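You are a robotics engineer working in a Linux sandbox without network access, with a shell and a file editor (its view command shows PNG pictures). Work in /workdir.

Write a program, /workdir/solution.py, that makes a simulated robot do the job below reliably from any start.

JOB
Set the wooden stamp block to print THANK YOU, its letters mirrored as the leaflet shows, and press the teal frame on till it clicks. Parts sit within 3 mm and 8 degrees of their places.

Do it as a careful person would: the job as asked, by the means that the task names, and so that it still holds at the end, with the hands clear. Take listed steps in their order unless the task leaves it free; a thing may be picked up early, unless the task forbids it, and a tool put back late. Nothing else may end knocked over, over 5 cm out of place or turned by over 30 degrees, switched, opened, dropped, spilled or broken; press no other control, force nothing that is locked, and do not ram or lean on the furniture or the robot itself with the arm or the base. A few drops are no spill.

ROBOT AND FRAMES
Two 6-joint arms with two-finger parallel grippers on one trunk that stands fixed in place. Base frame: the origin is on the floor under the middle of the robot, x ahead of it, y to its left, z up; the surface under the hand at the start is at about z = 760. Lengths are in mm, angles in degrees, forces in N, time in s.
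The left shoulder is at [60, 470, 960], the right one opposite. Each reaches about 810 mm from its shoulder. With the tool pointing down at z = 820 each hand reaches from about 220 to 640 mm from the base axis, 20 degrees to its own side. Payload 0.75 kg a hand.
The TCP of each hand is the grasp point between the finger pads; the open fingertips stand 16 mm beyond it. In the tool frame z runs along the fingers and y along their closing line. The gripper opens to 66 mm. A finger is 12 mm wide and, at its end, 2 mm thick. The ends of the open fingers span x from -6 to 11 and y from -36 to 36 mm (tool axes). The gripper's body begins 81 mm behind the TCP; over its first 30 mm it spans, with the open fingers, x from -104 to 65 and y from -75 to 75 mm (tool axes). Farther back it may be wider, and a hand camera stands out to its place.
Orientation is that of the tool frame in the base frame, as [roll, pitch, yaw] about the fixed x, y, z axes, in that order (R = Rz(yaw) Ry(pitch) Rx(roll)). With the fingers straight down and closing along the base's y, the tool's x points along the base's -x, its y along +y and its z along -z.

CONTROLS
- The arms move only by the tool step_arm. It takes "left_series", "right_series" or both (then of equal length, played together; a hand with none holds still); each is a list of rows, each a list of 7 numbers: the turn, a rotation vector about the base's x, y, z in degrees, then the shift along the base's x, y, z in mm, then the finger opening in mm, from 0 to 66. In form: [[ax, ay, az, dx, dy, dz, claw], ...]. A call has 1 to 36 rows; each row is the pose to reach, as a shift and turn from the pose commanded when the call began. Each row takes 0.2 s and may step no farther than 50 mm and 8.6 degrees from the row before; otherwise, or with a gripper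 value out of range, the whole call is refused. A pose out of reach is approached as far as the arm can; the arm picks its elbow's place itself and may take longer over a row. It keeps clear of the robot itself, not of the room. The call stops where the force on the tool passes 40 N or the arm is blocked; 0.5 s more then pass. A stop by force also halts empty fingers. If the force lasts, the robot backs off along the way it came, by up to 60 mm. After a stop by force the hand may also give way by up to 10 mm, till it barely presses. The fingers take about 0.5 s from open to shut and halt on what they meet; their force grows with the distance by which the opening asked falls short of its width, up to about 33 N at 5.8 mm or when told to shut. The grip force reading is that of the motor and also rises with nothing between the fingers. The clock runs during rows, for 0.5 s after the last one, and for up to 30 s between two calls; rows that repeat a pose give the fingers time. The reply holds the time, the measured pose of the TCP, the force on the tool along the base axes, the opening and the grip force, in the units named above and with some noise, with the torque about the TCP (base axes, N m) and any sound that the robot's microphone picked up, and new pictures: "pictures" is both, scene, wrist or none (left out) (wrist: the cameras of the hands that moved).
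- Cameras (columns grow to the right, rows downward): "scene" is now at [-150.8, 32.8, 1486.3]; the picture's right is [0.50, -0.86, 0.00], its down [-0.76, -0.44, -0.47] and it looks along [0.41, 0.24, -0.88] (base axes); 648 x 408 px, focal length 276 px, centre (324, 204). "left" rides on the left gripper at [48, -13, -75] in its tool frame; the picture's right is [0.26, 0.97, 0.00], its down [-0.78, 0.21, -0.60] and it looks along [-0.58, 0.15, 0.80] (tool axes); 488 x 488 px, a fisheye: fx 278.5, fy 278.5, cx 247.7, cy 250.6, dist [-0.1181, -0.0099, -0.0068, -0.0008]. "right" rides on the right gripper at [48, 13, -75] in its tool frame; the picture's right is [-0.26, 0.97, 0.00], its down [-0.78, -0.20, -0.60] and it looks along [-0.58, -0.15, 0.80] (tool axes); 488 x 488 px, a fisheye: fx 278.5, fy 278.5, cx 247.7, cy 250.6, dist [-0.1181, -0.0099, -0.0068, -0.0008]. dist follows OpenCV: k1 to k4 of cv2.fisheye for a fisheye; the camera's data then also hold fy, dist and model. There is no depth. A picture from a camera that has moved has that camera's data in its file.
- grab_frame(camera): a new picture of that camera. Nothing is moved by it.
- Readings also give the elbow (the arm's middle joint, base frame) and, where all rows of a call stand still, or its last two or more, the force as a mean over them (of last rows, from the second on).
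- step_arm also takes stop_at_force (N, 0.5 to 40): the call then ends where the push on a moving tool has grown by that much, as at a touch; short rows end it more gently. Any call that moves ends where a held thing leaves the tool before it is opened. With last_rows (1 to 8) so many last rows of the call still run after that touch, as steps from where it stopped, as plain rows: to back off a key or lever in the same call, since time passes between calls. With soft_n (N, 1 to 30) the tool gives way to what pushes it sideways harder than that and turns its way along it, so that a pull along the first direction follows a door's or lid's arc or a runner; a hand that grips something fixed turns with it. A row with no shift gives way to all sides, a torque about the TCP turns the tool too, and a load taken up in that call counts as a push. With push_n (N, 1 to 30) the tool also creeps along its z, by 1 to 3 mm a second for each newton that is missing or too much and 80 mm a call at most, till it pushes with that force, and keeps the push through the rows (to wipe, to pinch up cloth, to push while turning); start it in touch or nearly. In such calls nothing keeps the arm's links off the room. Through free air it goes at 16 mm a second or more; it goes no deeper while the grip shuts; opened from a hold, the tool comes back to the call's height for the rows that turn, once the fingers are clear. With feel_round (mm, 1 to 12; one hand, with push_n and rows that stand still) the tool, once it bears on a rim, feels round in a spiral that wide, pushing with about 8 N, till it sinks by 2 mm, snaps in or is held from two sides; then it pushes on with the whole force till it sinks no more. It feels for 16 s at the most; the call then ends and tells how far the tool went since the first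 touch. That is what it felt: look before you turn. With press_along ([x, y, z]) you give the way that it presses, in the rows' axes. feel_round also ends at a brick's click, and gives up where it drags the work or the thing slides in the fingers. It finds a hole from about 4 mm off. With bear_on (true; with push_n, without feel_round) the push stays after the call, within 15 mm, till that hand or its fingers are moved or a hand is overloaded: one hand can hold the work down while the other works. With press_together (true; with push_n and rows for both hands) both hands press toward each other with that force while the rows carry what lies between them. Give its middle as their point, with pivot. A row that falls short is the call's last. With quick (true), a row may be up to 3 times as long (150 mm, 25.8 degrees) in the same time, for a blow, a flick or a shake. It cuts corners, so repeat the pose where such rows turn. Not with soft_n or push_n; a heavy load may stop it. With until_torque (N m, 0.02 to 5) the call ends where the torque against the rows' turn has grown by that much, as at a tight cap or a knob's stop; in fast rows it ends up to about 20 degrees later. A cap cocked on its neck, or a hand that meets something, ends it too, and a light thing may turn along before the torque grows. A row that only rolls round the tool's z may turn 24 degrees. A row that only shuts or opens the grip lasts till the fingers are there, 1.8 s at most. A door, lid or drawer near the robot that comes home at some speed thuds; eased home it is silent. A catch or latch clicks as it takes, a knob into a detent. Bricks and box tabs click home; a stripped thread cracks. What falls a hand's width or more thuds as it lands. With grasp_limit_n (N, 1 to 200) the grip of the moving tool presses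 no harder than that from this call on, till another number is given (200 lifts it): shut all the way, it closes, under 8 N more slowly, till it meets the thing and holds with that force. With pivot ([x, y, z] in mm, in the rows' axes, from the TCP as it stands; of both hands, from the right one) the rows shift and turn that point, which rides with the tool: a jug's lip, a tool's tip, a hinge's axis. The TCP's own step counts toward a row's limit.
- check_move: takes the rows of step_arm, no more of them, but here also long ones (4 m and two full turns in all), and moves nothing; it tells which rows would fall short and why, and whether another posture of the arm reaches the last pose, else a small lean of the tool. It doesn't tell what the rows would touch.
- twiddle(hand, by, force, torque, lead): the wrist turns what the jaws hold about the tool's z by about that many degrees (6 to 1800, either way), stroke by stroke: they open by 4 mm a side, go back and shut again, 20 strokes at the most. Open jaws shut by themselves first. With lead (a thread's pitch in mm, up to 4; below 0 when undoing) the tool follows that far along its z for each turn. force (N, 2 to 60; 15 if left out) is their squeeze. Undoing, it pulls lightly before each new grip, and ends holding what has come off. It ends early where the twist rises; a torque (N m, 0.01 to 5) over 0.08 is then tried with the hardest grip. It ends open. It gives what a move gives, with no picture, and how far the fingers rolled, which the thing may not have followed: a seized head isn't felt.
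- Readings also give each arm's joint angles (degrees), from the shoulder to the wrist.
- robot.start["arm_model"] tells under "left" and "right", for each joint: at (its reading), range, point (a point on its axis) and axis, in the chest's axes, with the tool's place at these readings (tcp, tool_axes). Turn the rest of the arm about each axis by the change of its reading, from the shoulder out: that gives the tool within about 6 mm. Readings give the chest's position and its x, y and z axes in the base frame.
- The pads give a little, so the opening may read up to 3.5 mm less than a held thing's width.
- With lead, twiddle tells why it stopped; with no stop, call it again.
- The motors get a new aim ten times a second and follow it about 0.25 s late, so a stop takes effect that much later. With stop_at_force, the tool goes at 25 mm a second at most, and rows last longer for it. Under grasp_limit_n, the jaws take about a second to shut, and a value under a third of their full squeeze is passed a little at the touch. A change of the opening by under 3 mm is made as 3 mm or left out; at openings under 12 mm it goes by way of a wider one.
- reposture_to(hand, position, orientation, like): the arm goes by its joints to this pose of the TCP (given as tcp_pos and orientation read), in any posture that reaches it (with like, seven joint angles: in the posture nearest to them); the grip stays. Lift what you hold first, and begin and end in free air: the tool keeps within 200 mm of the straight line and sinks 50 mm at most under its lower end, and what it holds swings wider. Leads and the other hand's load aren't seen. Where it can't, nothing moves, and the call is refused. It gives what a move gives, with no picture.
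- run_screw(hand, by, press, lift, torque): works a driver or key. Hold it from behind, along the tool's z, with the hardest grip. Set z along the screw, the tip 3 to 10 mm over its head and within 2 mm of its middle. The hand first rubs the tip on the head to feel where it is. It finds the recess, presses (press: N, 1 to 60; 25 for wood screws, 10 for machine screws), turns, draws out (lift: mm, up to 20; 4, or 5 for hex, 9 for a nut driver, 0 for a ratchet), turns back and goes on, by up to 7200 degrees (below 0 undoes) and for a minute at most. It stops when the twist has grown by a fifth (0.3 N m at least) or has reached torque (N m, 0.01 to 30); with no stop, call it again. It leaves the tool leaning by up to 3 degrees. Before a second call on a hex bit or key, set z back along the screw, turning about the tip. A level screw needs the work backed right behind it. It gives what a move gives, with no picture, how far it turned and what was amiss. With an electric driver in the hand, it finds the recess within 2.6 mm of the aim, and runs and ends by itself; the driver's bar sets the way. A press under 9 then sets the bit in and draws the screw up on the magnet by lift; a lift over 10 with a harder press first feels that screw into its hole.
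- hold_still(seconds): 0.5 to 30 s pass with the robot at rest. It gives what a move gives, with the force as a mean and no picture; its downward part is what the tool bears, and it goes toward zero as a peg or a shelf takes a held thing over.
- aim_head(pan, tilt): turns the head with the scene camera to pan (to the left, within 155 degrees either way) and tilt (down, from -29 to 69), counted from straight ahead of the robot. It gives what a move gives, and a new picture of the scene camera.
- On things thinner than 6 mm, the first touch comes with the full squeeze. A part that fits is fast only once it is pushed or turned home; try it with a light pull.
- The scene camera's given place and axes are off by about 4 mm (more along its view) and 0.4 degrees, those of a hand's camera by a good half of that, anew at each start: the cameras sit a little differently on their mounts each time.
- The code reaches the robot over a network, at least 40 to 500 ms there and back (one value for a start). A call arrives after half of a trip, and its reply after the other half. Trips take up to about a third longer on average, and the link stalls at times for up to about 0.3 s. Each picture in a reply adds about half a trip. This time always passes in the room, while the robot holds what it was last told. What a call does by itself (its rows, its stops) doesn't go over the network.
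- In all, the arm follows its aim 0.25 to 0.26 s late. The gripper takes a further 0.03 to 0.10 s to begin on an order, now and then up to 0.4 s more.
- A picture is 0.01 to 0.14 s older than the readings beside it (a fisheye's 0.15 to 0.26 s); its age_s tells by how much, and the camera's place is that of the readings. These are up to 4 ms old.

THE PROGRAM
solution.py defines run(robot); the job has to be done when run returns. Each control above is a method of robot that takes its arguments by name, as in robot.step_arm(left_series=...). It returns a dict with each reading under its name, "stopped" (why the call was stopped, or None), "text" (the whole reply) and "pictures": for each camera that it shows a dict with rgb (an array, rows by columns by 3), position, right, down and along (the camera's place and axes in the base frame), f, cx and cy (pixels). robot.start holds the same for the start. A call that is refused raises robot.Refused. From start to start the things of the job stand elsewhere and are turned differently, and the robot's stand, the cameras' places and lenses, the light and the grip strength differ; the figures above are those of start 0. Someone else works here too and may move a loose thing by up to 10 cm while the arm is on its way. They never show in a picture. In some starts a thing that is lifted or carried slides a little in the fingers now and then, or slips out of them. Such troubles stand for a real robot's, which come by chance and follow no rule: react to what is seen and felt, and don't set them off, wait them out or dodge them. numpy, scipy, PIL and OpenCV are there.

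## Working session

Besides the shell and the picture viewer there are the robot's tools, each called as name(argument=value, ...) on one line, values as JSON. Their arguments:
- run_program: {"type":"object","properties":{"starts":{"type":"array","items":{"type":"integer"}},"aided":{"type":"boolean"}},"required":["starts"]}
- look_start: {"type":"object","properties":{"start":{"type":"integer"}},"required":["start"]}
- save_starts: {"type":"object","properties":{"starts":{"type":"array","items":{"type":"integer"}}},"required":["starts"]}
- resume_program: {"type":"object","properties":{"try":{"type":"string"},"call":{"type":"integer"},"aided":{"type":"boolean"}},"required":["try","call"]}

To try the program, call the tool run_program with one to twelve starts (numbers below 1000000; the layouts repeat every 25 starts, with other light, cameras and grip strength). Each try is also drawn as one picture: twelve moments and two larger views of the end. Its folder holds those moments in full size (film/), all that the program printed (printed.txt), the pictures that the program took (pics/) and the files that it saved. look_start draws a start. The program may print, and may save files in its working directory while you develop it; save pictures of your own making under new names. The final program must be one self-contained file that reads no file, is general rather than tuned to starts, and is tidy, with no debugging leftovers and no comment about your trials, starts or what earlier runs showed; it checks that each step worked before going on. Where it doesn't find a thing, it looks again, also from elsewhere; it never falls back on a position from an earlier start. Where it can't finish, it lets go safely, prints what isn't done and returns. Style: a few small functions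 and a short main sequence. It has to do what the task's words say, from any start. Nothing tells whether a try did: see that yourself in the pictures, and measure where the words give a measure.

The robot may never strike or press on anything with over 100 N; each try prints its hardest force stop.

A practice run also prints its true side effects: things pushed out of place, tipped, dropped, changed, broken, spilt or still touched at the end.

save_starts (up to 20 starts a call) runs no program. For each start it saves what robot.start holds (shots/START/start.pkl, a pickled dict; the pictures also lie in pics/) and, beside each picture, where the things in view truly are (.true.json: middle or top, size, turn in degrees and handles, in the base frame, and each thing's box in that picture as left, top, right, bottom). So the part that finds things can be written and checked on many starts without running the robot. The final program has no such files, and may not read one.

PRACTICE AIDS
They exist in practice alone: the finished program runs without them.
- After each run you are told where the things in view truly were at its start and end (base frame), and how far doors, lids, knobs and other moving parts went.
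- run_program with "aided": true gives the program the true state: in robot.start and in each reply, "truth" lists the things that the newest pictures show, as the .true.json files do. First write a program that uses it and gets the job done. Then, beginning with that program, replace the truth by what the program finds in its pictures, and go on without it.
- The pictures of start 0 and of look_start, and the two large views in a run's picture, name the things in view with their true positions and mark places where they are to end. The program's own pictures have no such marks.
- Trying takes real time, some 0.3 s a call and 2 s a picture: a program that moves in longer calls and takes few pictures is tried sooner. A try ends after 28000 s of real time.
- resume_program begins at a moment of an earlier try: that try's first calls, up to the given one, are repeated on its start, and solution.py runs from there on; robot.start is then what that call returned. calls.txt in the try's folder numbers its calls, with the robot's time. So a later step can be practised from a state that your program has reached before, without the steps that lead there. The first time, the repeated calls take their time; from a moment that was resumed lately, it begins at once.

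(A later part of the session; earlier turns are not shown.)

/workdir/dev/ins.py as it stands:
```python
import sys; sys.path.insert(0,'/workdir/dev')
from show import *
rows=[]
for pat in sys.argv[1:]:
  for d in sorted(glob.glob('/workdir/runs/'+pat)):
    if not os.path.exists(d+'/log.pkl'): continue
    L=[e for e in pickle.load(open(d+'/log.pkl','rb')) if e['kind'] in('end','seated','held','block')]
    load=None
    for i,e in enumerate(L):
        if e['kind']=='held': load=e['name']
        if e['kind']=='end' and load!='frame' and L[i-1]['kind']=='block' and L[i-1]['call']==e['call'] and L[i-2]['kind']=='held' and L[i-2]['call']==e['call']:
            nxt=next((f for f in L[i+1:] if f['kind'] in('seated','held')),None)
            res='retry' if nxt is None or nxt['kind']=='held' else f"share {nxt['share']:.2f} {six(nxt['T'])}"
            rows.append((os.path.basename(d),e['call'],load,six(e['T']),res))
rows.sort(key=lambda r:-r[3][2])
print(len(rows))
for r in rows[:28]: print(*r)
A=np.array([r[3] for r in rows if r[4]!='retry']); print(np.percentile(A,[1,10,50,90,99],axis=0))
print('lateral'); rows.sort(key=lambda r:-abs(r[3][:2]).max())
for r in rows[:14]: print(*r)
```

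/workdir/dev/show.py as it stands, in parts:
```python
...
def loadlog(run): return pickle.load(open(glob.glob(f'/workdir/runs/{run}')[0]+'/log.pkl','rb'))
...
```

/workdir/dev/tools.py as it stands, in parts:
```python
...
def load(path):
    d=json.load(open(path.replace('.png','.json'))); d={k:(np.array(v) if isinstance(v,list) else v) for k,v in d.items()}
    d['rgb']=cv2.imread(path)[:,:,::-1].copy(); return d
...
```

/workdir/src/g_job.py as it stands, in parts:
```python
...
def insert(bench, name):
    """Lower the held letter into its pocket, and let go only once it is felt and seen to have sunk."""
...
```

```bash
cd /workdir; python3 - <<'E'
import sys; sys.path.insert(0,'/workdir/dev')
from show import *
A={True:[],False:[]}
for run in sorted(glob.glob('/workdir/runs/042_*')):
    L=pickle.load(open(run+'/log.pkl','rb'))
    o=os.path.basename(run)
    for side in ('left','right'):
        F=[e for e in L if e['kind']=='follow' and e['side']==side]
        M=np.array([e['miss'] for e in F]); lag=np.array([e['lag'].mean(0) for e in F]); q=np.array([e['q'] for e in F])
        o+=f" | {side[0]} miss {abs(M).max(0).round().astype(int).tolist()} lag {np.median(lag,0).round(1).tolist()} max {abs(lag).max():.1f} q2 {q[:,2].min():.0f}"
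    print(o)
    st=None
    for e in L:
        if e['kind']=='call' and 'the left tool went since the first touch' in e['rep']: st=bool(e['rep']['stopped'])
        if e['kind']=='adrift' and st is not None: A[st].append(e['miss']); st=None
for k in A: print(k,len(A[k]),np.mean(A[k],0),np.std(A[k],0),abs(np.array(A[k])).max(0))
for run in ('042_start536','042_start539'):
    L=loadlog(run); print(run)
    B=[e for e in L if e['kind']=='block']; print('  block',[(e['call'],*e['T'][:2,3].round().astype(int).tolist()) for e in B[::5]+B[-1:]])
    for e in [e for e in L if e['kind']=='call'][-14:]:
        r=e['rep']; print('  ',e['call'],e['name'],r.get('clock'),r.get('left_tcp_pos'),r.get('left_orientation'),r.get('left_wrist_force'),r.get('left_opening'),r.get('heard'),str(r.get('stopped'))[:110])
E
python3 dev/ins.py '042_*' | head -6
```

```text
042_start532 | l miss [5, 5, 10] lag [-0.0, -1.5, -0.3, 0.1, -0.0, -0.0] max 1.9 q2 38 | r miss [4, 4, 8] lag [0.0, -1.6, -0.2, -0.1, -0.1, 0.0] max 2.0 q2 46
042_start534 | l miss [4, 4, 10] lag [-0.0, -1.5, -0.4, 0.0, 0.0, -0.0] max 1.7 q2 38 | r miss [3, 3, 11] lag [-0.0, -2.1, -0.2, -0.2, -0.1, -0.0] max 2.4 q2 37
042_start535 | l miss [4, 4, 7] lag [0.0, -1.4, -0.3, 0.0, -0.0, 0.0] max 1.8 q2 42 | r miss [4, 4, 8] lag [0.0, -1.4, -0.5, -0.0, 0.0, 0.0] max 1.7 q2 43
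042_start536 | l miss [3, 3, 6] lag [-0.0, -1.6, -0.4, 0.0, 0.0, -0.0] max 1.8 q2 29 | r miss [3, 3, 9] lag [0.0, -1.5, -0.4, 0.0, 0.1, 0.0] max 1.8 q2 45
042_start537 | l miss [4, 4, 14] lag [0.0, -1.5, -0.4, -0.0, 0.1, 0.1] max 1.8 q2 41 | r miss [4, 3, 8] lag [0.0, -1.5, -0.4, 0.0, -0.0, 0.0] max 1.8 q2 43
042_start538 | l miss [4, 3, 7] lag [-0.0, -1.5, -0.3, 0.0, -0.0, -0.0] max 1.8 q2 42 | r miss [4, 3, 10] lag [-0.0, -1.5, -0.3, 0.0, -0.0, 0.0] max 1.8 q2 40
042_start539 | l miss [4, 4, 10] lag [-0.0, -1.5, -0.3, -0.0, 0.0, 0.0] max 1.8 q2 55 | r miss [3, 3, 8] lag [0.0, -1.5, -0.6, -0.1, 0.1, 0.0] max 2.2 q2 33
042_start540 | l miss [4, 4, 9] lag [0.0, -1.4, -0.4, 0.0, 0.0, -0.0] max 2.0 q2 42 | r miss [4, 3, 9] lag [0.0, -1.6, -0.3, 0.0, -0.1, -0.0] max 1.9 q2 46
042_start541 | l miss [3, 4, 9] lag [-0.0, -1.4, -0.4, 0.0, 0.1, -0.0] max 1.8 q2 38 | r miss [6, 5, 7] lag [-0.0, -1.5, -0.4, -0.0, 0.1, -0.0] max 1.8 q2 38
042_start542 | l miss [3, 5, 7] lag [-0.0, -1.4, -0.3, 0.1, -0.0, -0.0] max 1.7 q2 57 | r miss [4, 3, 9] lag [0.0, -1.4, -0.3, -0.0, 0.0, 0.0] max 1.7 q2 51
042_start543 | l miss [4, 4, 8] lag [0.0, -1.4, -0.2, 0.0, -0.0, 0.0] max 2.2 q2 41 | r miss [5, 3, 8] lag [-0.0, -1.5, -0.4, -0.0, 0.0, 0.1] max 1.9 q2 38
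042_start545 | l miss [3, 5, 8] lag [-0.0, -1.5, -0.3, 0.0, 0.0, 0.0] max 1.9 q2 38 | r miss [5, 4, 8] lag [0.0, -1.5, -0.5, -0.0, 0.1, 0.0] max 1.9 q2 47
True 9 [  3.9  -3.1   9.8] [  0.9   0.8   1.8] [  5.0   4.6  14.0]
False 88 [ -4.9   1.8  -5.0] [  2.4   2.7   2.2] [ 10.7   8.9  10.5]
042_start536
  block [(5, 489, 144), (92, 492, 148), (139, 492, 147), (187, 494, 148), (236, 494, 148), (300, 495, 147), (350, 494, 146), (376, 493, 145), (384, 493, 146)]
   382 grab_frame None None None None None None None
   383 step_arm 883.9 [497.5, 142.5, 825.5] [-179.0, 2.0, 138.8] [-9.0, 7.9, 2.2] 13.9 None None
   384 grab_frame None None None None None None None
   385 step_arm 887.1 [498.4, 142.4, 810.2] [178.8, 3.6, 138.7] [6.1, -4.6, 4.3] 13.9 None None
   386 step_arm 888.4 [497.9, 142.9, 810.2] [178.4, 3.4, 138.6] [6.7, -5.7, -5.0] 13.9 None None
   387 step_arm 890.3 [497.8, 142.5, 810.7] [178.3, 3.4, 138.7] [12.9, -9.1, 0.3] 3.8 None None
   388 step_arm 894.1 [504.5, 137.2, 809.8] [178.1, 6.0, 138.6] [-3.4, 2.7, 14.8] 3.8 None None
   389 step_arm 898.0 [506.5, 135.5, 809.7] [178.0, 6.6, 138.5] [-10.2, 8.2, 21.6] 4.1 None None
   390 step_arm 901.2 [510.0, 133.4, 809.2] [177.9, 7.5, 138.5] [-10.6, 7.0, 0.2] 4.1 snap stopped in row 12 (left hand): the force on the tool passed its limit at 40 N (the readings are from after the
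   391 step_arm 905.0 [511.3, 132.0, 809.2] [177.9, 8.0, 138.5] [-16.6, 11.8, 9.2] 4.1 None None
   392 step_arm 906.9 [513.1, 130.7, 806.3] [177.8, 8.6, 138.4] [-3.7, 2.9, 4.5] 13.9 None None
   393 step_arm 909.2 [515.5, 129.3, 836.0] [177.8, 9.0, 138.6] [-1.4, 0.7, -7.9] 13.9 None None
   394 reposture_to 910.3 [514.5, 129.7, 839.7] [178.0, 8.8, 138.7] [19.2, -14.7, -5.3] 13.9 None None
   395 step_arm 914.4 [330.9, 288.8, 895.3] [178.8, 4.4, 139.0] [11.3, -9.4, -3.5] 13.9 None None
042_start539
  block [(5, 424, 87), (91, 431, 95), (141, 431, 96), (191, 433, 93), (243, 433, 93), (334, 431, 93), (383, 433, 92), (415, 435, 91), (426, 436, 90)]
   423 step_arm 923.9 [441.7, 92.4, 829.4] [-176.5, -2.8, -152.0] [-1.4, 1.1, 5.0] 3.9 None None
   424 grab_frame None None None None None None None
   425 step_arm 926.1 [441.6, 92.7, 828.8] [-176.5, -2.7, -152.0] [-0.5, 0.4, 4.0] 13.7 None None
   426 grab_frame None None None None None None None
   427 step_arm 929.3 [440.9, 91.9, 811.7] [-176.0, -0.6, -152.1] [5.0, -3.7, 4.1] 13.7 None None
   428 step_arm 931.1 [440.8, 92.0, 811.3] [-176.0, -0.6, -152.1] [5.4, -4.1, 6.3] 3.9 None None
   429 step_arm 934.9 [441.6, 91.0, 811.2] [-175.5, -0.4, -152.0] [1.4, -0.4, 14.6] 3.9 None None
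   430 step_arm 938.7 [443.0, 89.7, 810.8] [-175.1, 0.0, -152.1] [-9.9, 11.5, 22.0] 3.9 None None
   431 step_arm 942.0 [445.4, 87.7, 810.3] [-174.4, 0.3, -152.1] [11.4, -11.3, 5.0] 3.9 snap stopped in row 13 (left hand): the force on the tool passed its limit at 40 N (the readings are from after the
   432 step_arm 945.7 [447.9, 85.3, 810.4] [-173.3, 0.7, -152.1] [0.7, -0.9, 8.7] 3.9 None None
   433 step_arm 947.5 [447.1, 85.1, 808.7] [-173.4, 0.4, -152.0] [-5.5, 5.6, 3.6] 14.0 None None
   434 step_arm 949.7 [448.0, 84.8, 842.8] [-173.4, 0.5, -152.1] [1.0, -1.5, -7.9] 14.0 None None
   435 reposture_to 950.7 [448.7, 85.1, 844.7] [-173.2, 0.7, -152.2] [17.6, -17.6, -3.0] 14.0 None None
   436 step_arm 954.8 [330.9, 288.5, 895.8] [-175.4, 0.0, -152.4] [11.0, -7.6, -4.7] 14.0 None None
97
042_start538 317 O [ -3.5  -0.2   2.5  -0.2   4.3   0.3] share 0.83 [ -0.1   0.1  -0.0  -0.1  -0.1   0.0]
042_start538 295 Y [  1.7   0.2   1.3  -1.2  -6.4   0.0] share 0.76 [ -0.1   0.1  -0.1  -0.1  -0.1  -0.1]
042_start540 156 A [  0.7  -0.5   1.2   1.0  -1.3   0.2] share 0.79 [  0.2  -0.2   0.1   0.2  -0.0  -0.1]
042_start540 65 T [  1.0   0.5   1.2   1.4   0.2   0.4] share 0.80 [  0.9  -0.1   0.1  -0.1   0.8   0.0]
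042_start542 144 A [  0.9  -0.2   0.6   1.1  -1.3   0.2] share 0.80 [  0.4   0.1   0.2  -0.0   0.0  -0.4]
```

```bash
cd /workdir && ls && cat dev/final.sh dev/build.sh && wc -l src/*.py && ls runs 2>/dev/null | tail
```

```text
__pycache__
dev
pics
runs
shots
solution.py
src
start0
#!/bin/bash
cd /workdir; cat src/[a-z]_*.py | sed '/^\s*note(/d' > "${1:-solution.py}"; python3 -m py_compile "${1:-solution.py}"
#!/bin/bash
cd /workdir; cat src/[a-z]_*.py dev/log.py "$@" > solution.py; python3 -m py_compile solution.py
   15 src/a_head.py
   50 src/b_geom.py
  104 src/c_model.py
  113 src/d_fit.py
  211 src/e_hand.py
   83 src/f_find.py
  573 src/g_job.py
 1149 total
042_start535
042_start536
042_start537
042_start538
042_start539
042_start540
042_start541
042_start542
042_start543
042_start545
```

```bash
cd /workdir && cat src/a_head.py src/e_hand.py
```

```text
"""Set THANK YOU, mirrored, in the stamp block and press the keeper frame on.

Lengths are in mm and angles in degrees; poses are 4 x 4 matrices. The hand
cameras measure each part against its place, as the arms' readings are only
good for short steps.
"""
import copy
import math
from itertools import product

import cv2
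import numpy as np
from scipy.ndimage import gaussian_filter1d
from scipy.spatial.transform import Rotation


# ---------------------------------------------------------------- the hands

class Trouble(Exception):
    """A step did not work."""


JOINTS = [0, 1, 3, 4, 5, 6]
DOWN = pose(turn=(0, 180, 0))
TIP = np.array([3.8, 0, 16])
# For each joint: a turn too small to count, and the first guesses of its sag and friction.
SLACK = np.array([0.03, 0.05, 0.08, 0.2, 0.12, 0.2])
SAG = np.array([0, -1.1, -0.3, 0, -0.1, 0])
FRICTION = np.array([0.16, 1.15, 0.25, 0.12, 0.2, 0.12])


class Hand:
    """One arm: its kinematics, its friction, its camera.

    A joint trails its command by a lag that depends on the way it turns. The
    lags are learnt on the way and added to every command.
    """

    def __init__(self, robot, side):
        start, model = robot.start, robot.start["arm_model"][side]
        chest = pose_of_axes(start["chest position"], start["chest axes"])
        self.robot, self.side = robot, side
        self.zero, self.limits = np.array(model["at"])[JOINTS], np.array(model["range"])[JOINTS]
        self.pivots = put(chest, model["point"])[JOINTS]
        self.axes = unit(np.array(model["axis"])[JOINTS] @ chest[:3, :3].T)
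        self.tool = chest @ pose_of_axes(model["tcp"], model["tool_axes"])
        self.skew = np.eye(3)
        self.claw, self.load, self.held, self.sounds = 66.0, None, None, ""
        self.read(start)
        self.guess_command(SAG)
        self.lag = np.array([SAG - FRICTION, SAG + FRICTION])
        self.given_mount = inv(self.pose) @ View(start["pictures"][side]).camera
        self.mount, self.eyes = self.given_mount.copy(), []

    def chain(self, joints):
        """The tool's pose and its change per degree of each joint."""
        T, axes, pivots = np.eye(4), [], []
        for axis, pivot, angle in zip(self.axes, self.pivots, joints - self.zero):
            axes.append(T[:3, :3] @ axis)
            pivots.append(put(T, pivot))
            link = pose(turn=axis * angle)
            link[:3, 3] = pivot - link[:3, :3] @ pivot
            T = T @ link
        T = T @ self.tool
        return T, np.vstack([np.radians(np.cross(axes, T[:3, 3] - pivots)).T, np.transpose(axes)])

    def solve(self, target, joints):
        joints = np.array(joints, float)
        for _ in range(30):
            T, jacobian = self.chain(joints)
            step = np.linalg.lstsq(jacobian, np.r_[target[:3, 3] - T[:3, 3], turn_of(target @ inv(T))], rcond=None)[0]
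            joints += step * min(1, 20 / (abs(step).max() + 1e-9))
            if abs(step).max() < 1e-3:
                return joints
        return None

    def joints_for(self, target):
        """The joint angles for a pose, or None where it is out of easy reach."""
        target = target.copy()
        target[:3, :3] = self.skew.T @ target[:3, :3]
        joints = self.solve(target, self.joints)
        if joints is None:
            return None
        joints[5] = wrap(joints[5])
        inside = (joints > self.limits[:, 0] + 4) & (joints < self.limits[:, 1] - 4)
        return joints if inside.all() else None

    def read(self, reply):
        side = self.side
        self.pose = pose(reply[side + "_tcp_pos"])
        self.pose[:3, :3] = Rotation.from_euler("xyz", reply[side + "_orientation"], degrees=True).as_matrix()
        joints = np.array(reply[side + "_joint angles"])[JOINTS]
        finer = self.solve(self.pose, joints)
        self.joints = joints if finer is None else finer
        self.pose[:3, :3] = self.skew @ self.pose[:3, :3]
        self.opening, self.reply = reply[side + "_opening"], reply
        self.sounds += str(reply.get("heard") or "")

    def order(self, control, **arguments):
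        try:
            self.read(control(**arguments))
        except self.robot.Refused as refusal:
            raise Trouble(f"a move was refused: {refusal}") from None

    def step(self, rows, **how):
        self.order(self.robot.step_arm, **{self.side + "_series": rows}, **how)

    def guess_command(self, ahead=0):
        """Take the robot's command to lie this far ahead of the joints, till it is anchored again."""
        self.command, self.anchored = self.joints + ahead, False

    def anchor(self):
        """Give the command as an absolute pose, as rows only count from the command before."""
        T, self.anchored = self.chain(self.command)[0], True
        self.order(self.robot.reposture_to, hand=self.side, position=T[:3, 3].tolist(),
                   orientation=Rotation.from_matrix(T[:3, :3]).as_euler("xyz", degrees=True).tolist(),
                   like=list(self.reply[self.side + "_joint angles"]))

    def play(self, commands):
        """Send joint commands as rows, with more rows between them where a step is too long."""
        steps = []
        for last, command in zip([self.command, *commands], commands):
            step = inv(self.chain(last)[0]) @ self.chain(command)[0]
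            steps += [*np.linspace(last, command, 2 + int(max(norm(step[:3, 3]) / 45, norm(turn_of(step)) / 8)))[1:]]
        while steps:
            part, steps = steps[:36], steps[36:]
            start, *poses = [self.chain(joints)[0] for joints in [self.command, *part]]
            self.step([np.r_[turn_of(T @ inv(start)), (T - start)[:3, 3], self.claw].tolist() for T in poses])
            self.command = part[-1]
            if self.reply["stopped"] or "out of reach" in self.reply["text"]:
                self.guess_command()
                raise Trouble(f"the {self.side} arm was stopped: {self.reply['stopped'] or 'out of reach'}")

    def follow(self, path, learn):
        """Lead the joints along a path, each command ahead by its joint's lag."""
        way, turned, commands = np.zeros(6), self.joints, []
        lag = self.command - self.joints
        for joints in path:
            moved = (abs(joints - turned) > SLACK) | ((joints - turned) * way > 0)
            way, turned = np.where(moved, np.sign(joints - turned), way), np.where(moved, joints, turned)
            lag = np.where(way > 0, self.lag[1], np.where(way < 0, self.lag[0], lag))
            commands.append(joints + lag)
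        self.play(commands + commands[-1:])
        if not self.anchored:
            note("adrift", side=self.side, miss=put(self.chain(self.joints)[0], TIP) - put(self.chain(path[-1])[0], TIP))
            self.anchor()
        elif learn:
            side = (way > 0).astype(int)
            change = (self.command - self.joints - self.lag[side, range(6)]) * abs(way)
            self.lag[side, range(6)] += 0.5 * change
            self.lag[1 - side, range(6)] += np.array([0.4, 0.2, 0.5, 0.5, 0.5, 0.5]) * change

    def move(self, *targets, speed=22, learn=True):
        """Go in straight lines through these poses."""
        path, joints, start = [], self.joints, self.pose[:3, 3]
        for target in targets:
            goal = self.joints_for(target)
            if goal is None:
                raise Trouble(f"a place is out of the {self.side} arm's reach")
            shift, turn = target[:3, 3] - start, goal - joints
            rows = math.ceil(1.3 * max(norm(shift) / speed, abs(turn[[0, 3, 4, 5]]).sum() / 5, 0.1))
            for share in np.arange(1, rows) / rows:
                share -= 0.3 * math.sin(2 * math.pi * share) / (2 * math.pi)
                guess = joints + turn * share
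                T = self.chain(guess)[0]
                T[:3, 3] = start + shift * share
                between = self.solve(T, guess)
                path.append(guess if between is None else between)
            path.append(goal)
            joints, start = goal, target[:3, 3]
        self.follow(path, learn)

    def settle(self, target, near, speed=22):
        """Move, and correct till the fingertips read within near of their place."""
        for _ in range(4):
            self.move(target, speed=speed)
            if norm((put(target, TIP) - put(self.pose, TIP)) * (1, 1, 0.6)) < near:
                return

    def touch_down(self, farthest):
        """Lower the tool till it stays farther behind than friction would keep it, then ease off."""
        start = self.pose
        for depth in range(3, farthest + 1, 3):
            height, target = self.pose[2, 3], pose(-depth * UP) @ start
            self.move(target, speed=3, learn=False)
            if self.pose[2, 3] > max(height - 1.2, target[2, 3] + 5):
                break
        self.move(pose(-2 * UP) @ self.pose, learn=False)

    def push(self, force, **how):
        """Press along the tool with a force, from where it stands in touch."""
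        ahead = self.command - self.joints
        self.step([[0, 0, 0, 0, 0, 0, self.claw]] * 15, push_n=force, **how)
        self.guess_command(0 if self.reply["stopped"] else ahead)

    def grip(self, opening):
        self.claw = opening
        self.play([self.command] * 4)

    def look(self):
        view = View(self.robot.grab_frame(camera=self.side)["pictures"][self.side])
        if not self.load and self.opening > 25 and len(self.eyes) < 15:
            self.place_camera(view)
        view.camera = self.pose @ self.mount
        return view

    def place_camera(self, view):
        """Measure where the camera sits on the hand, by the empty fingers in its picture."""
        view.camera = self.given_mount
        fingers, share = fit(view, np.eye(4), finger_edges(self.opening), (2.5, 2.5, 2.5, 0.1, 0.1, 0.1))
        if share > 0.72:
            self.eyes.append(put(inv(fingers), self.given_mount[:3, 3]))
            self.mount[:3, 3] = np.median(self.eyes, axis=0)

    def parts(self):
        return [put(self.pose, part) for part in hand_parts(self.opening)]

    def level(self, lying, trust=1.0):
        """Correct the read lean of the tool by a thing that lies flat; gives the thing's new pose."""
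        if tilt_of(lying) > 9:
            return lying
        centre = self.pose[:3, 3]
        turn = pose(centre, np.degrees(np.cross(lying[:3, 2], UP)) * trust) @ pose(-centre)
        self.skew, self.pose = turn[:3, :3] @ self.skew, turn @ self.pose
        return turn @ lying
```

```bash
cd /workdir && cat src/g_job.py
```

```text
# ---------------------------------------------------------------- the bench

# The pockets in the leaflet's order, in the block's frame.
POCKETS = {"T": (42, 26), "H": (21, 26), "A": (0, 26), "N": (-21, 26), "K": (-42, 26),
           "Y": (21, -26), "O": (0, -26), "U": (-21, -26)}
SEATS = {name: pose((x, y, -POCKET_DEPTH)) for name, (x, y) in POCKETS.items()}
SYMMETRY = {"H": 180, "N": 180, "O": 90}
# Colour, size, and the heights at which the top may lie.
SLABS = {"block": (is_wood, (118, 88), [BLOCK_HEIGHT]), "frame": (is_teal, (125, 95), [FRAME_HEIGHT, 28, 45, 60]),
         "tray": (is_green, (220, 130), [6])}
PARKING = {"left": (330, 290, 890), "right": (330, -290, 890)}
ROUGH, NEAR, FINE = (6, 6, 5, 2.5, 2.5, 3), (3, 3, 3, 1.5, 1.5, 1.5), (1.2, 1.2, 1.2, 0.7, 0.7, 0.8)


class Bench:
    """The two hands, where each thing was last seen, and which letters are set."""

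    def __init__(self, robot):
        self.left, self.right = Hand(robot, "left"), Hand(robot, "right")
        self.at, self.seated, self.frame_rest = {}, {}, None
        scene, middle = View(robot.start["pictures"]["scene"]), np.array([430, 100, TABLE])
        for name, (test, size, heights) in SLABS.items():
            for place in slabs(scene, middle + heights[0] * UP, 400, test, size)[:1]:
                self.at[name] = nearest_turn(place, -45, 180)

    def seat(self, name):
        return self.at["block"] @ SEATS[name]

    def loose(self):
        return [name for name in POCKETS if name not in self.seated]

    def cocked(self, name):
        """Whether a loose letter was last seen at its own pocket."""
        return norm((self.at[name] - self.seat(name))[:3, 3]) < 12

    def frame_astray(self):
        """Whether the frame lies away from where it was first taken."""
        return self.frame_rest is not None and norm((self.at["frame"] - self.frame_rest)[:3, 3]) > 30

    def latched(self):
        sounds = self.left.sounds if self.frame_rest is not None else ""
        return max(sounds.rfind("snap"), sounds.rfind("click")) > sounds.rfind("pop")

    def use(self, hand):
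        """Get the other hand out of this one's way."""
        park(self.left if hand is self.right else self.right)
        return hand


def raised(T, height):
    return pose(height * UP) @ T


def nearest_turn(T, yaw, period):
    """T turned by a multiple of period, to come nearest to yaw."""
    return T @ flat(0, 0, 0, round(wrap(yaw - yaw_of(T)) / period) * period)


def grip_on(height, turn=0, lean=0):
    """The tool's pose on a thing, with the fingertips this high over its origin."""
    return flat(0, 0, height, turn) @ pose(turn=(0, lean, 0)) @ DOWN @ pose(-TIP)


LETTER_GRIP, RIB_GRIP, RIB_OPENING = grip_on(13.5), grip_on(2.5), 14


def easy(hand, T):
    """Whether the hand gets to a pose and 45 mm over it with room to spare."""
    joints = [hand.joints_for(raised(T, height)) for height in (0, 45)]
    return all(q is not None and q[1] < 61 and q[2] > 38 and abs(q[5]) < 160 for q in joints)


def travel(hand, target, near=4):
    """Go to a pose by way of a height that clears all things."""
    lacking = TABLE + {None: 70, "frame": 84}.get(hand.load, 76) - hand.pose[2, 3]
    if norm(target[:2, 3] - hand.pose[:2, 3]) > 15 and lacking > 0:
        hand.move(raised(hand.pose, lacking + 8))
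    hand.settle(target, near)


def park(hand):
    if norm(hand.pose[:3, 3] - PARKING[hand.side]) > 30:
        travel(hand, flat(*PARKING[hand.side], np.clip(yaw_of(hand.pose @ DOWN), -100, 100)) @ DOWN, 20)


# ---------------------------------------------------------------- looking

def lookouts(bench, names, hands):
    """Bring a hand over the last places of these things, then all over the bench."""
    places = [bench.at[name][:2, 3] for name in names if name in bench.at]
    grid = [np.array([x, y]) for x in (320, 480) for y in range(-260, 461, 120)]
    for place in places + sorted(grid, key=lambda p: norm(p - (places + grid)[0]))[:9]:
        hand = min(hands, key=lambda h: norm(place - h.pivots[1, :2]))
        out = place - hand.pivots[1, :2]
        travel(bench.use(hand), flat(*place - unit(out) * max(0, norm(out) - 500), 905) @ DOWN, 15)
        if not hand.load and hand.claw < 66:
            hand.grip(66)
        yield hand, place


def without_frame(view):
    """Hide what is teal in a view."""
    teal = np.float32(is_teal(*cv2.GaussianBlur(view.rgb, (0, 0), 1).transpose(2, 0, 1)))
    view.hidden = np.maximum(view.hidden, cv2.dilate(teal, np.ones((5, 5))))
    return view


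def clear_view(hand, view=None):
    """The hand's picture, but for its fingers and what they hold."""
    view = (view or hand.look()).behind(hand.parts())
    if hand.load == "frame":
        return without_frame(view)
    return view.behind([put(hand.pose @ hand.held, box(9, 9, 0, LETTER_HEIGHT))]) if hand.load else view


def fit_block(bench, view, guess, spread):
    """Fit the block together with the letters that are set in it."""
    shade = view.behind([put(guess @ seat, box(9, 9, 5, LETTER_HEIGHT)) for seat in bench.seated.values()], 2)
    free = view.sample(shade.hidden - view.hidden, view.pixels(put(guess, BLOCK[:, 0]))[None])[0] < 0.5
    letters = [(put(seat, point), *rest) for name, seat in bench.seated.items() for point, *rest in RELIEF[name][::2]]
    return fit(view, guess, np.array([*BLOCK[free], *letters]), spread)


def by_colour(view, name, near, yaw=-45):
    """Guesses at the pose of the block or the frame."""
    test, size, heights = SLABS[name]
    return [nearest_turn(guess, yaw, 180) for height in heights
            for guess in slabs(view, np.r_[near[:2, 3], TABLE + height], 220, test, size)]


def find_block(bench, view, last, spread):
    """Fit the block near its last place, or else where its colour shows."""
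    place, share = fit_block(bench, view, last, spread)
    guesses = by_colour(view, "block", last, yaw_of(last) if bench.seated else -45) if share < 0.62 else []
    return best([(place, share)] + [fit_block(bench, view, guess, ROUGH) for guess in guesses])


def find_frame(view, last):
    """Fit the frame lying flat, or else leaning on the block."""
    guesses = [last, *by_colour(view, "frame", last)]
    place, share = best(fit(view, guess, FRAME, ROUGH) for guess in guesses)
    for guess, turn in product(guesses[:5] if share < 0.7 else [], ((28, 0, 0), (-28, 0, 0), (0, 20, 0), (0, -20, 0))):
        leaning = flat(*guess[:2, 3], TABLE + 33, yaw_of(guess)) @ pose(turn=turn)
        place, share = best([(place, share), fit(view, leaning, FRAME, (8, 8, 5, 5, 5, 4))])
    for shift in (30, -30, 15, -15, 8, -8):
        place, share = best([(place, share), fit(view, place @ pose((shift, 0, 0)), FRAME, ROUGH)])
    return place, share


def sight_slab(bench, view, name, spread):
    """Find the block or the frame in the left hand's view, near its last place or else by its colour."""
    last = bench.at.get(name, flat(*view.camera[:2, 3], TABLE, -45))
    place, share = find_block(bench, view, last, spread) if name == "block" else find_frame(view, last)
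    note(name, share=share, T=place)
    if share < (0.46 if name == "block" else 0.62):
        return False
    bench.at[name] = place
    if name == "block" or not bench.frame_astray():
        bench.at[name] = bench.left.level(place)
        view.camera = bench.left.pose @ bench.left.mount
    return True


def search_slab(bench, name):
    for hand, _ in lookouts(bench, [name], [bench.left]):
        if sight_slab(bench, clear_view(hand), name, ROUGH):
            return
    raise Trouble(f"the {name} is nowhere to be seen")


def sight_letters(bench, hand, around, half):
    """Note the poses of the loose letters that stand near a place; gives their names."""
    view, found = clear_view(hand), {}
    eye = view.camera[:3, 3]
    for mark in red_marks(view, np.r_[around[:2], TABLE + 26], half):
        higher = mark + (eye - mark) * 19 / (eye - mark)[2]
        if "block" in bench.at and (abs(put(inv(bench.at["block"]), higher)[:2]) < (62, 47)).all():
            mark = higher
        name, (score, guess) = max(read_glyph(view, mark).items(), key=lambda item: item[1][0])
        if score > found.get(name, (0.78,))[0] and name not in bench.seated:
            guesses = [guess @ flat(0, 0, 0, yaw) for yaw in (range(0, 180, 15) if name == "O" else [0])]
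            fits = [fit(view, g, LETTERS[name], (2, 2, 4, 2.5, 2.5, 4)) for g in guesses]
            found[name] = score, *best(fits)
    for name, (score, letter, share) in found.items():
        note("letter", name=name, score=score, share=share, T=letter)
        if name in SYMMETRY:
            letter = nearest_turn(letter, yaw_of(bench.at.get(name, bench.at.get("tray", letter))), SYMMETRY[name])
        if share > 0.55 and norm(letter[:3, 3] - eye) < 170 and len(found) == 1:
            letter = hand.level(letter, 0.5)
        bench.at[name] = flat(*put(letter, (0, 0, 16)) - 16 * UP, yaw_of(letter))
    return list(found)


def sight_cocked(bench, view, name):
    """Find a letter that stands in its pocket, on the pocket's rim, or leaning on the rim."""
    if not sight_slab(bench, view, "block", NEAR):
        return False
    leans = [pose((-4.5 * x, -4.5 * y, 3.5 * norm((x, y))), (-21 * y, 21 * x, 0))
             for x, y in product((0, 1, -1), repeat=2)]
    guesses = [bench.seat(name) @ T for T in (pose(POCKET_DEPTH * UP), *leans)]
    letter, share = best(fit(view, guess, LETTERS[name], (2, 2, 2, 3, 3, 3)) for guess in guesses)
    note("cocked", name=name, share=share, T=inv(bench.seat(name)) @ letter)
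    if share > 0.55:
        bench.at[name] = letter
    return share > 0.55


def sight_again(bench, hand, name):
    """Look at a thing from close by; tells whether it is there."""
    if name in SLABS:
        return sight_slab(bench, clear_view(hand), name, ROUGH)
    if bench.cocked(name) and sight_cocked(bench, clear_view(hand), name):
        return True
    return name in sight_letters(bench, hand, bench.at[name][:2, 3], 36)


def search_letter(bench, name):
    for hand, place in lookouts(bench, [name, "tray"], [bench.left, bench.right]):
        if name in sight_letters(bench, hand, place, 180):
            return
    raise Trouble(f"the letter {name} is nowhere to be seen")


def sight_load(hand):
    """Measure how the held thing sits in the fingers; gives the view round it."""
    view, edges = hand.look(), FRAME if hand.load == "frame" else HELD_LETTERS[hand.load]
    between = view.behind(hand.parts()[::2], 0)
    place, share = fit(between, hand.pose @ hand.held, edges, (1.5, 1, 1.5, 1.5, 2.5, 1.5))
    if share < 0.55:
        slid = fit(between, place, edges, (4, 1, 4, 2, 8, 3))
        if slid[1] > share + 0.06:
            place, share = slid
    note("held", name=hand.load, share=share, T=place, held=inv(hand.pose) @ place)
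    if share < 0.4:
        raise Trouble(f"{hand.load} has slid in the fingers")
    hand.held = inv(hand.pose) @ place
    return clear_view(hand, view)


def sight_under(bench, view, frame, spread):
    """Find the block through the frame's windows; gives the frame's pose on the block."""
    block, share = fit_block(bench, view, bench.at["block"], spread)
    note("block", share=share, T=block)
    note("through", share=share, T=inv(bench.at["block"]) @ block)
    if share < 0.4:
        raise Trouble("the block does not show through the frame")
    bench.at["block"] = block
    note("end", T=inv(block) @ frame)
    return inv(block) @ frame


def sight_laid_frame(bench):
    """The pose on the block of the frame that lies loose on it."""
    hand, last = bench.left, bench.at["frame"]
    view = hand.look()
    between = view.behind(hand.parts()[::2], 0)
    guesses = [flat(*last[:2, 3], bench.at["block"][2, 3] + height, yaw_of(last)) for height in (19, 12, 5)]
    rough, _ = best(fit(between, guess, FRAME, (2, 2, 3, 4, 3.5, 1.5)) for guess in guesses)
    frame, share = fit(between, rough, FRAME, (1, 1, 1, 1.5, 1.5, 1))
    note("frame", share=share, T=frame)
    if share < 0.4:
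        raise Trouble("the frame does not lie on the block")
    bench.at["frame"] = frame
    return sight_under(bench, without_frame(clear_view(hand, view)), frame, NEAR)


def confirm_seated(bench, view, name):
    """Check that a letter stands in its pocket; one that does not counts as loose again."""
    letter, share = fit(view, bench.seat(name), np.array(RELIEF[name]), (0.7, 0.7, 0.5, 1, 1, 2))
    note("seated", name=name, T=inv(bench.seat(name)) @ letter, share=share)
    foot = put(inv(bench.at["block"]) @ letter, LETTER_HEIGHT * UP) - LETTER_HEIGHT * UP
    if share < 0.5 or norm(foot - SEATS[name][:3, 3]) > 2:
        del bench.seated[name]
        bench.at[name] = bench.seat(name)
        raise Trouble(f"{name} does not sit in its pocket")
    bench.seated[name] = pose((*foot[:2], -POCKET_DEPTH))


# ---------------------------------------------------------------- handling

def approach(bench, hand, name, grip, opening):
    """Bring the open fingers round a thing, looking again on the way down."""
    travel(bench.use(hand), bench.at[name] @ raised(grip, 45))
    hand.grip(opening)
    for height, near in ((18, 2.5), (0, 1.5)):
        last = bench.at[name]
        seen = sight_again(bench, hand, name)
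        if not seen:
            (search_slab if name in SLABS else search_letter)(bench, name)
        if not seen or norm(bench.at[name][:2, 3] - last[:2, 3]) > height + 6:
            raise Trouble(f"{name} was not where it had been")
        hand.settle(bench.at[name] @ raised(grip, height), near, speed=8)


def pick(bench, hand, name, grip):
    """Lift a standing letter or the frame."""
    approach(bench, hand, name, grip, 20 if name == "frame" else 34)
    hand.grip(0)
    if not (2 < hand.opening < 7 if name == "frame" else 11 < hand.opening < 17):
        raise Trouble(f"{name} is not in the fingers")
    hand.load, hand.held = name, inv(hand.pose) @ bench.at[name]
    hand.move(raised(hand.pose, 50), speed=12)


def release(bench, hand, opening=28):
    """Open the fingers and go up."""
    if hand.load:
        place = hand.pose @ hand.held
        bench.at[hand.load], hand.load = flat(*place[:3, 3], yaw_of(place)), None
    hand.grip(opening)
    hand.settle(raised(hand.pose, 34), 8, speed=8)


def put_down(bench, hand, spot):
    """Set the held thing down at a spot, and let go only once it rests."""
    travel(hand, raised(spot @ inv(hand.held), 58), 8)
    hand.settle(raised(spot @ inv(hand.held), 7), 3, speed=12)
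    hand.touch_down(30)
    release(bench, hand, hand.opening + 12)


def room(bench, points, but):
    """How far these points are from the things on the bench, but for one."""
    sizes = {"block": (59, 44), "frame": (63, 48), "tray": (110, 65)}
    return min(norm(np.maximum(abs(put(inv(place), points)[..., :2]) - sizes.get(name, 9), 0), axis=-1).min()
               for name, place in bench.at.items() if name != but and name not in bench.seated)


def free_spot(bench, hand):
    """A clear place on the table from which the left hand can take the held letter."""
    spots = [flat(x, y, TABLE, yaw_of(hand.pose @ hand.held) + turn) for turn in (0, 45, -45, 90, -90, 135, -135, 180)
             for x in (315, 280, 350) for y in (-10, 25, -45, 60, 200)]
    for spot in sorted(spots, key=lambda spot: -min(room(bench, spot[:3, 3], hand.load), 50) // 10):
        if easy(hand, spot @ inv(hand.held)) and easy(bench.left, spot @ LETTER_GRIP):
            return spot
    raise Trouble(f"there is no place for {hand.load}")


def draw_block_near(bench):
    """Slide the block into the left hand's reach, held by the wall of an empty corner pocket."""
    hand, block = bench.use(bench.left), bench.at["block"]
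    corners = [(x, y) for x in (-1, 1) for y in (-1, 1) if (42 * x, 26 * y) not in map(POCKETS.get, bench.seated)]
    grips = [pose(wall) @ grip_on(-4, turn + flip, lean) for lean in (0, 8, -8, 16, -16, 24, -24) for flip in (0, 180)
             for x, y in corners for wall, turn in (((42 * x, 39.7 * y, 0), 0), ((55.2 * x, 26 * y, 0), 90))]
    grip = next((grip for grip in grips if easy(hand, block @ grip)), None)
    pockets, outline = put(block, [seat[:3, 3] for seat in SEATS.values()]), put(block, BLOCK[:, 0])
    shifts = [np.array([x, y, 0]) for x in range(0, -151, -10) for y in range(-20, 111, 10)]
    shifts = [shift for shift in shifts if norm((pockets + shift - hand.pivots[1])[:, :2], axis=1).max() < 566]
    if grip is None or not shifts:
        raise Trouble("the block is out of reach")
    shift = min(shifts, key=lambda shift: norm(shift) - 5 * min(room(bench, outline + shift, "block"), 20))
    approach(bench, hand, "block", grip, 20)
    hand.grip(0)
    hand.move(pose(shift + 2 * UP) @ hand.pose, speed=5, learn=False)
    bench.at["block"] = pose(shift) @ bench.at["block"]
    release(bench, hand)
    search_slab(bench, "block")


def ferry(bench, name):
    """Bring a letter to where the left hand reaches it upright."""
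    for lean, hand, turn, side in product(range(0, 31, 6), (bench.right, bench.left), (0, 90, -90, 180), (1, -1)):
        grip = grip_on(10, turn, lean * side)
        if easy(hand, bench.at[name] @ grip):
            pick(bench, hand, name, grip)
            return put_down(bench, hand, free_spot(bench, hand))
    raise Trouble(f"{name} is out of reach")


def take_letter(bench, name):
    """Get a letter into the left hand, from the bench or from the rim of its pocket."""
    if name not in bench.at:
        search_letter(bench, name)
    grips = [grip_on(13.5, 0, lean) for lean in ((0, 12, -12, 24, -24) if bench.cocked(name) else (0,))]
    grips = [grip for grip in grips if easy(bench.left, bench.at[name] @ grip)]
    if not grips and not bench.cocked(name):
        ferry(bench, name)
    pick(bench, bench.left, name, grips[0] if grips else LETTER_GRIP)


def hover(bench, place, near, spread):
    """Hold the load at a place in the block's frame, and measure both anew."""
    hand = bench.left
    for _ in range(3):
        last = bench.at["block"]
        travel(hand, last @ place @ inv(hand.held), near)
        if not sight_slab(bench, sight_load(hand), "block", spread):
            search_slab(bench, "block")
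        if norm(bench.at["block"][:3, 3] - last[:3, 3]) < 4 * spread[0]:
            return
        if spread is FINE:
            break
    raise Trouble("the block does not stay in its place")


def insert(bench, name):
    """Lower the held letter into its pocket, and let go only once it is felt and seen to have sunk."""
    hand = bench.left

    def over(height):
        return bench.seat(name) @ pose(height * UP) @ inv(hand.held)

    hover(bench, raised(SEATS[name], 42), 4, ROUGH)
    hand.settle(over(28), 2, speed=8)
    for _ in range(3):
        hover(bench, raised(SEATS[name], 17), 2, FINE)
        hand.move(over(14), speed=4)
        hand.move(over(1), speed=1.8, learn=False)
        hand.push(6, feel_round=3)
        seen = sight_slab(bench, sight_load(hand), "block", NEAR)
        _, across, height = (inv(bench.seat(name)) @ hand.pose @ hand.held)[:3, 3]
        note("end", T=inv(bench.seat(name)) @ hand.pose @ hand.held)
        if seen and height < 3.8 and abs(across) < 1.8:
            return release(bench, hand)
    raise Trouble(f"{name} does not go into its pocket")


# ---------------------------------------------------------------- the job

def set_letter(bench, name):
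    """Put one letter into its pocket and see that it stands there."""
    if not all(easy(bench.left, bench.seat(letter) @ LETTER_GRIP) for letter in bench.loose()):
        draw_block_near(bench)
    take_letter(bench, name)
    insert(bench, name)
    bench.seated[name] = SEATS[name]
    view = clear_view(bench.left)
    if sight_slab(bench, view, "block", NEAR):
        confirm_seated(bench, view, name)


def check_letters(bench):
    """See that all letters stand in their pockets."""
    hand = bench.left
    travel(bench.use(hand), bench.at["block"] @ pose((25, 0, 0)) @ grip_on(60))
    hand.grip(66)
    last, view = bench.at["block"], clear_view(hand)
    if not sight_slab(bench, view, "block", ROUGH):
        search_slab(bench, "block")
    if norm((bench.at["block"] - last)[:3, 3]) > 20:
        raise Trouble("the block was not where it had been")
    for name in POCKETS:
        confirm_seated(bench, view, name)


def fetch_frame(bench):
    """Take the frame by its rib and bring it over the block."""
    hand = bench.left
    travel(hand, bench.at["block"] @ grip_on(38), 3)
    sight_slab(bench, clear_view(hand), "block", NEAR)
    if "frame" not in bench.at:
        search_slab(bench, "frame")
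    pick(bench, hand, "frame", RIB_GRIP)
    bench.frame_rest, hand.sounds = bench.at["frame"], ""
    travel(hand, raised(bench.at["block"], 48) @ inv(hand.held))


def lay_frame(bench):
    """Line the held frame up lengthwise, just over the letters, and let go of it."""
    hand, middle = bench.left, (bench.seated["T"] + bench.seated["K"])[0, 3] / 2

    def over(height):
        return bench.at["block"] @ pose((middle, 0, height)) @ inv(hand.held)

    hand.settle(over(36), 1.5, speed=4)
    sight_under(bench, sight_load(hand), hand.pose @ hand.held, NEAR)
    for play in np.arange(0.35, 1, 0.05):
        hand.move(over(30), speed=3)
        hand.move(over(23), speed=1.5)
        offset = sight_under(bench, sight_load(hand), hand.pose @ hand.held, NEAR)
        if abs(offset[0, 3] - middle) < play and abs(offset[1, 3]) < 1 + play and abs(yaw_of(offset)) < play:
            break
    bench.at["frame"], hand.load = hand.pose @ hand.held, None
    hand.grip(RIB_OPENING)


def round_rib(bench, shift=0):
    """The pose with the fingers round the rib of the laid frame, shifted across the block."""
    return flat(*put(bench.at["frame"], 5 * UP), yaw_of(bench.at["block"])) @ pose((0, shift, 0)) @ grip_on(0)


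def jog_frame(bench):
    """Nudge the laid frame to and fro; tells whether it has sunk over the letters by its own weight."""
    hand = bench.left
    for _ in range(5):
        offset = sight_laid_frame(bench)
        if put(offset, box(50, 34, 0, 0))[:, 2].max() < 6.5:
            return True
        if abs(turn_of(offset)[1]) > 7:
            break
        reach = math.copysign(hand.opening / 2, offset[1, 3])
        shifts = 0, -offset[1, 3] - reach, -offset[1, 3] + reach, 0
        hand.move(*[round_rib(bench, shift) for shift in shifts], speed=2.5, learn=False)
    return False


def press_frame(bench):
    """Press the frame down by its rib, harder by steps, till it clicks."""
    hand = bench.left
    hand.settle(round_rib(bench), 1.5, speed=3)
    hand.grip(0)
    if not 2 < hand.opening < 7:
        raise Trouble("the frame's rib is not in the fingers")
    for force in (10, 17, 24, 30):
        if not bench.latched():
            hand.push(force)
    hand.push(3)
    release(bench, hand, RIB_OPENING)
    if not bench.latched():
        raise Trouble("the frame has not clicked home")


def fit_frame(bench):
    """Lay the frame on till it goes over the letters, then press it home."""
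    fetch_frame(bench)
    for _ in range(6):
        lay_frame(bench)
        if jog_frame(bench):
            return press_frame(bench)
        pick(bench, bench.left, "frame", RIB_GRIP)
    raise Trouble("the frame does not go over the letters")


def let_go(bench):
    """Leave both hands empty and up."""
    for hand in (bench.left, bench.right):
        if hand.load and hand.opening > (2 if hand.load == "frame" else 9):
            put_down(bench, hand, bench.frame_rest if hand.load == "frame" else free_spot(bench, hand))
        elif hand.claw == 0:
            release(bench, hand, hand.opening + 10)


def next_step(bench):
    """Do what the state of the work calls for; a frame that has gone astray is put back first."""
    let_go(bench)
    if bench.frame_astray():
        pick(bench, bench.left, "frame", RIB_GRIP)
    elif bench.loose():
        if not bench.seated:
            search_slab(bench, "block")
        set_letter(bench, bench.loose()[0])
    else:
        check_letters(bench)
        fit_frame(bench)


def withdraw(bench):
    let_go(bench)
    park(bench.left)


def works(step, bench):
    """Try a step; tells whether it worked."""
    try:
        step(bench)
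    except Trouble as trouble:
        note("trouble", text=str(trouble))
        print(f"Mishap: {trouble}.")
        return False
    return True


def run(robot):
    bench, mishaps = Bench(robot), 0
    while not bench.latched() and mishaps < 20:
        mishaps += not works(next_step, bench)
    for _ in range(3):
        if works(withdraw, bench):
            break
    if bench.loose():
        print("Not done: these letters are not set:", *bench.loose())
    print("The frame has clicked home." if bench.latched() else "Not done: the frame is not pressed on.")
```

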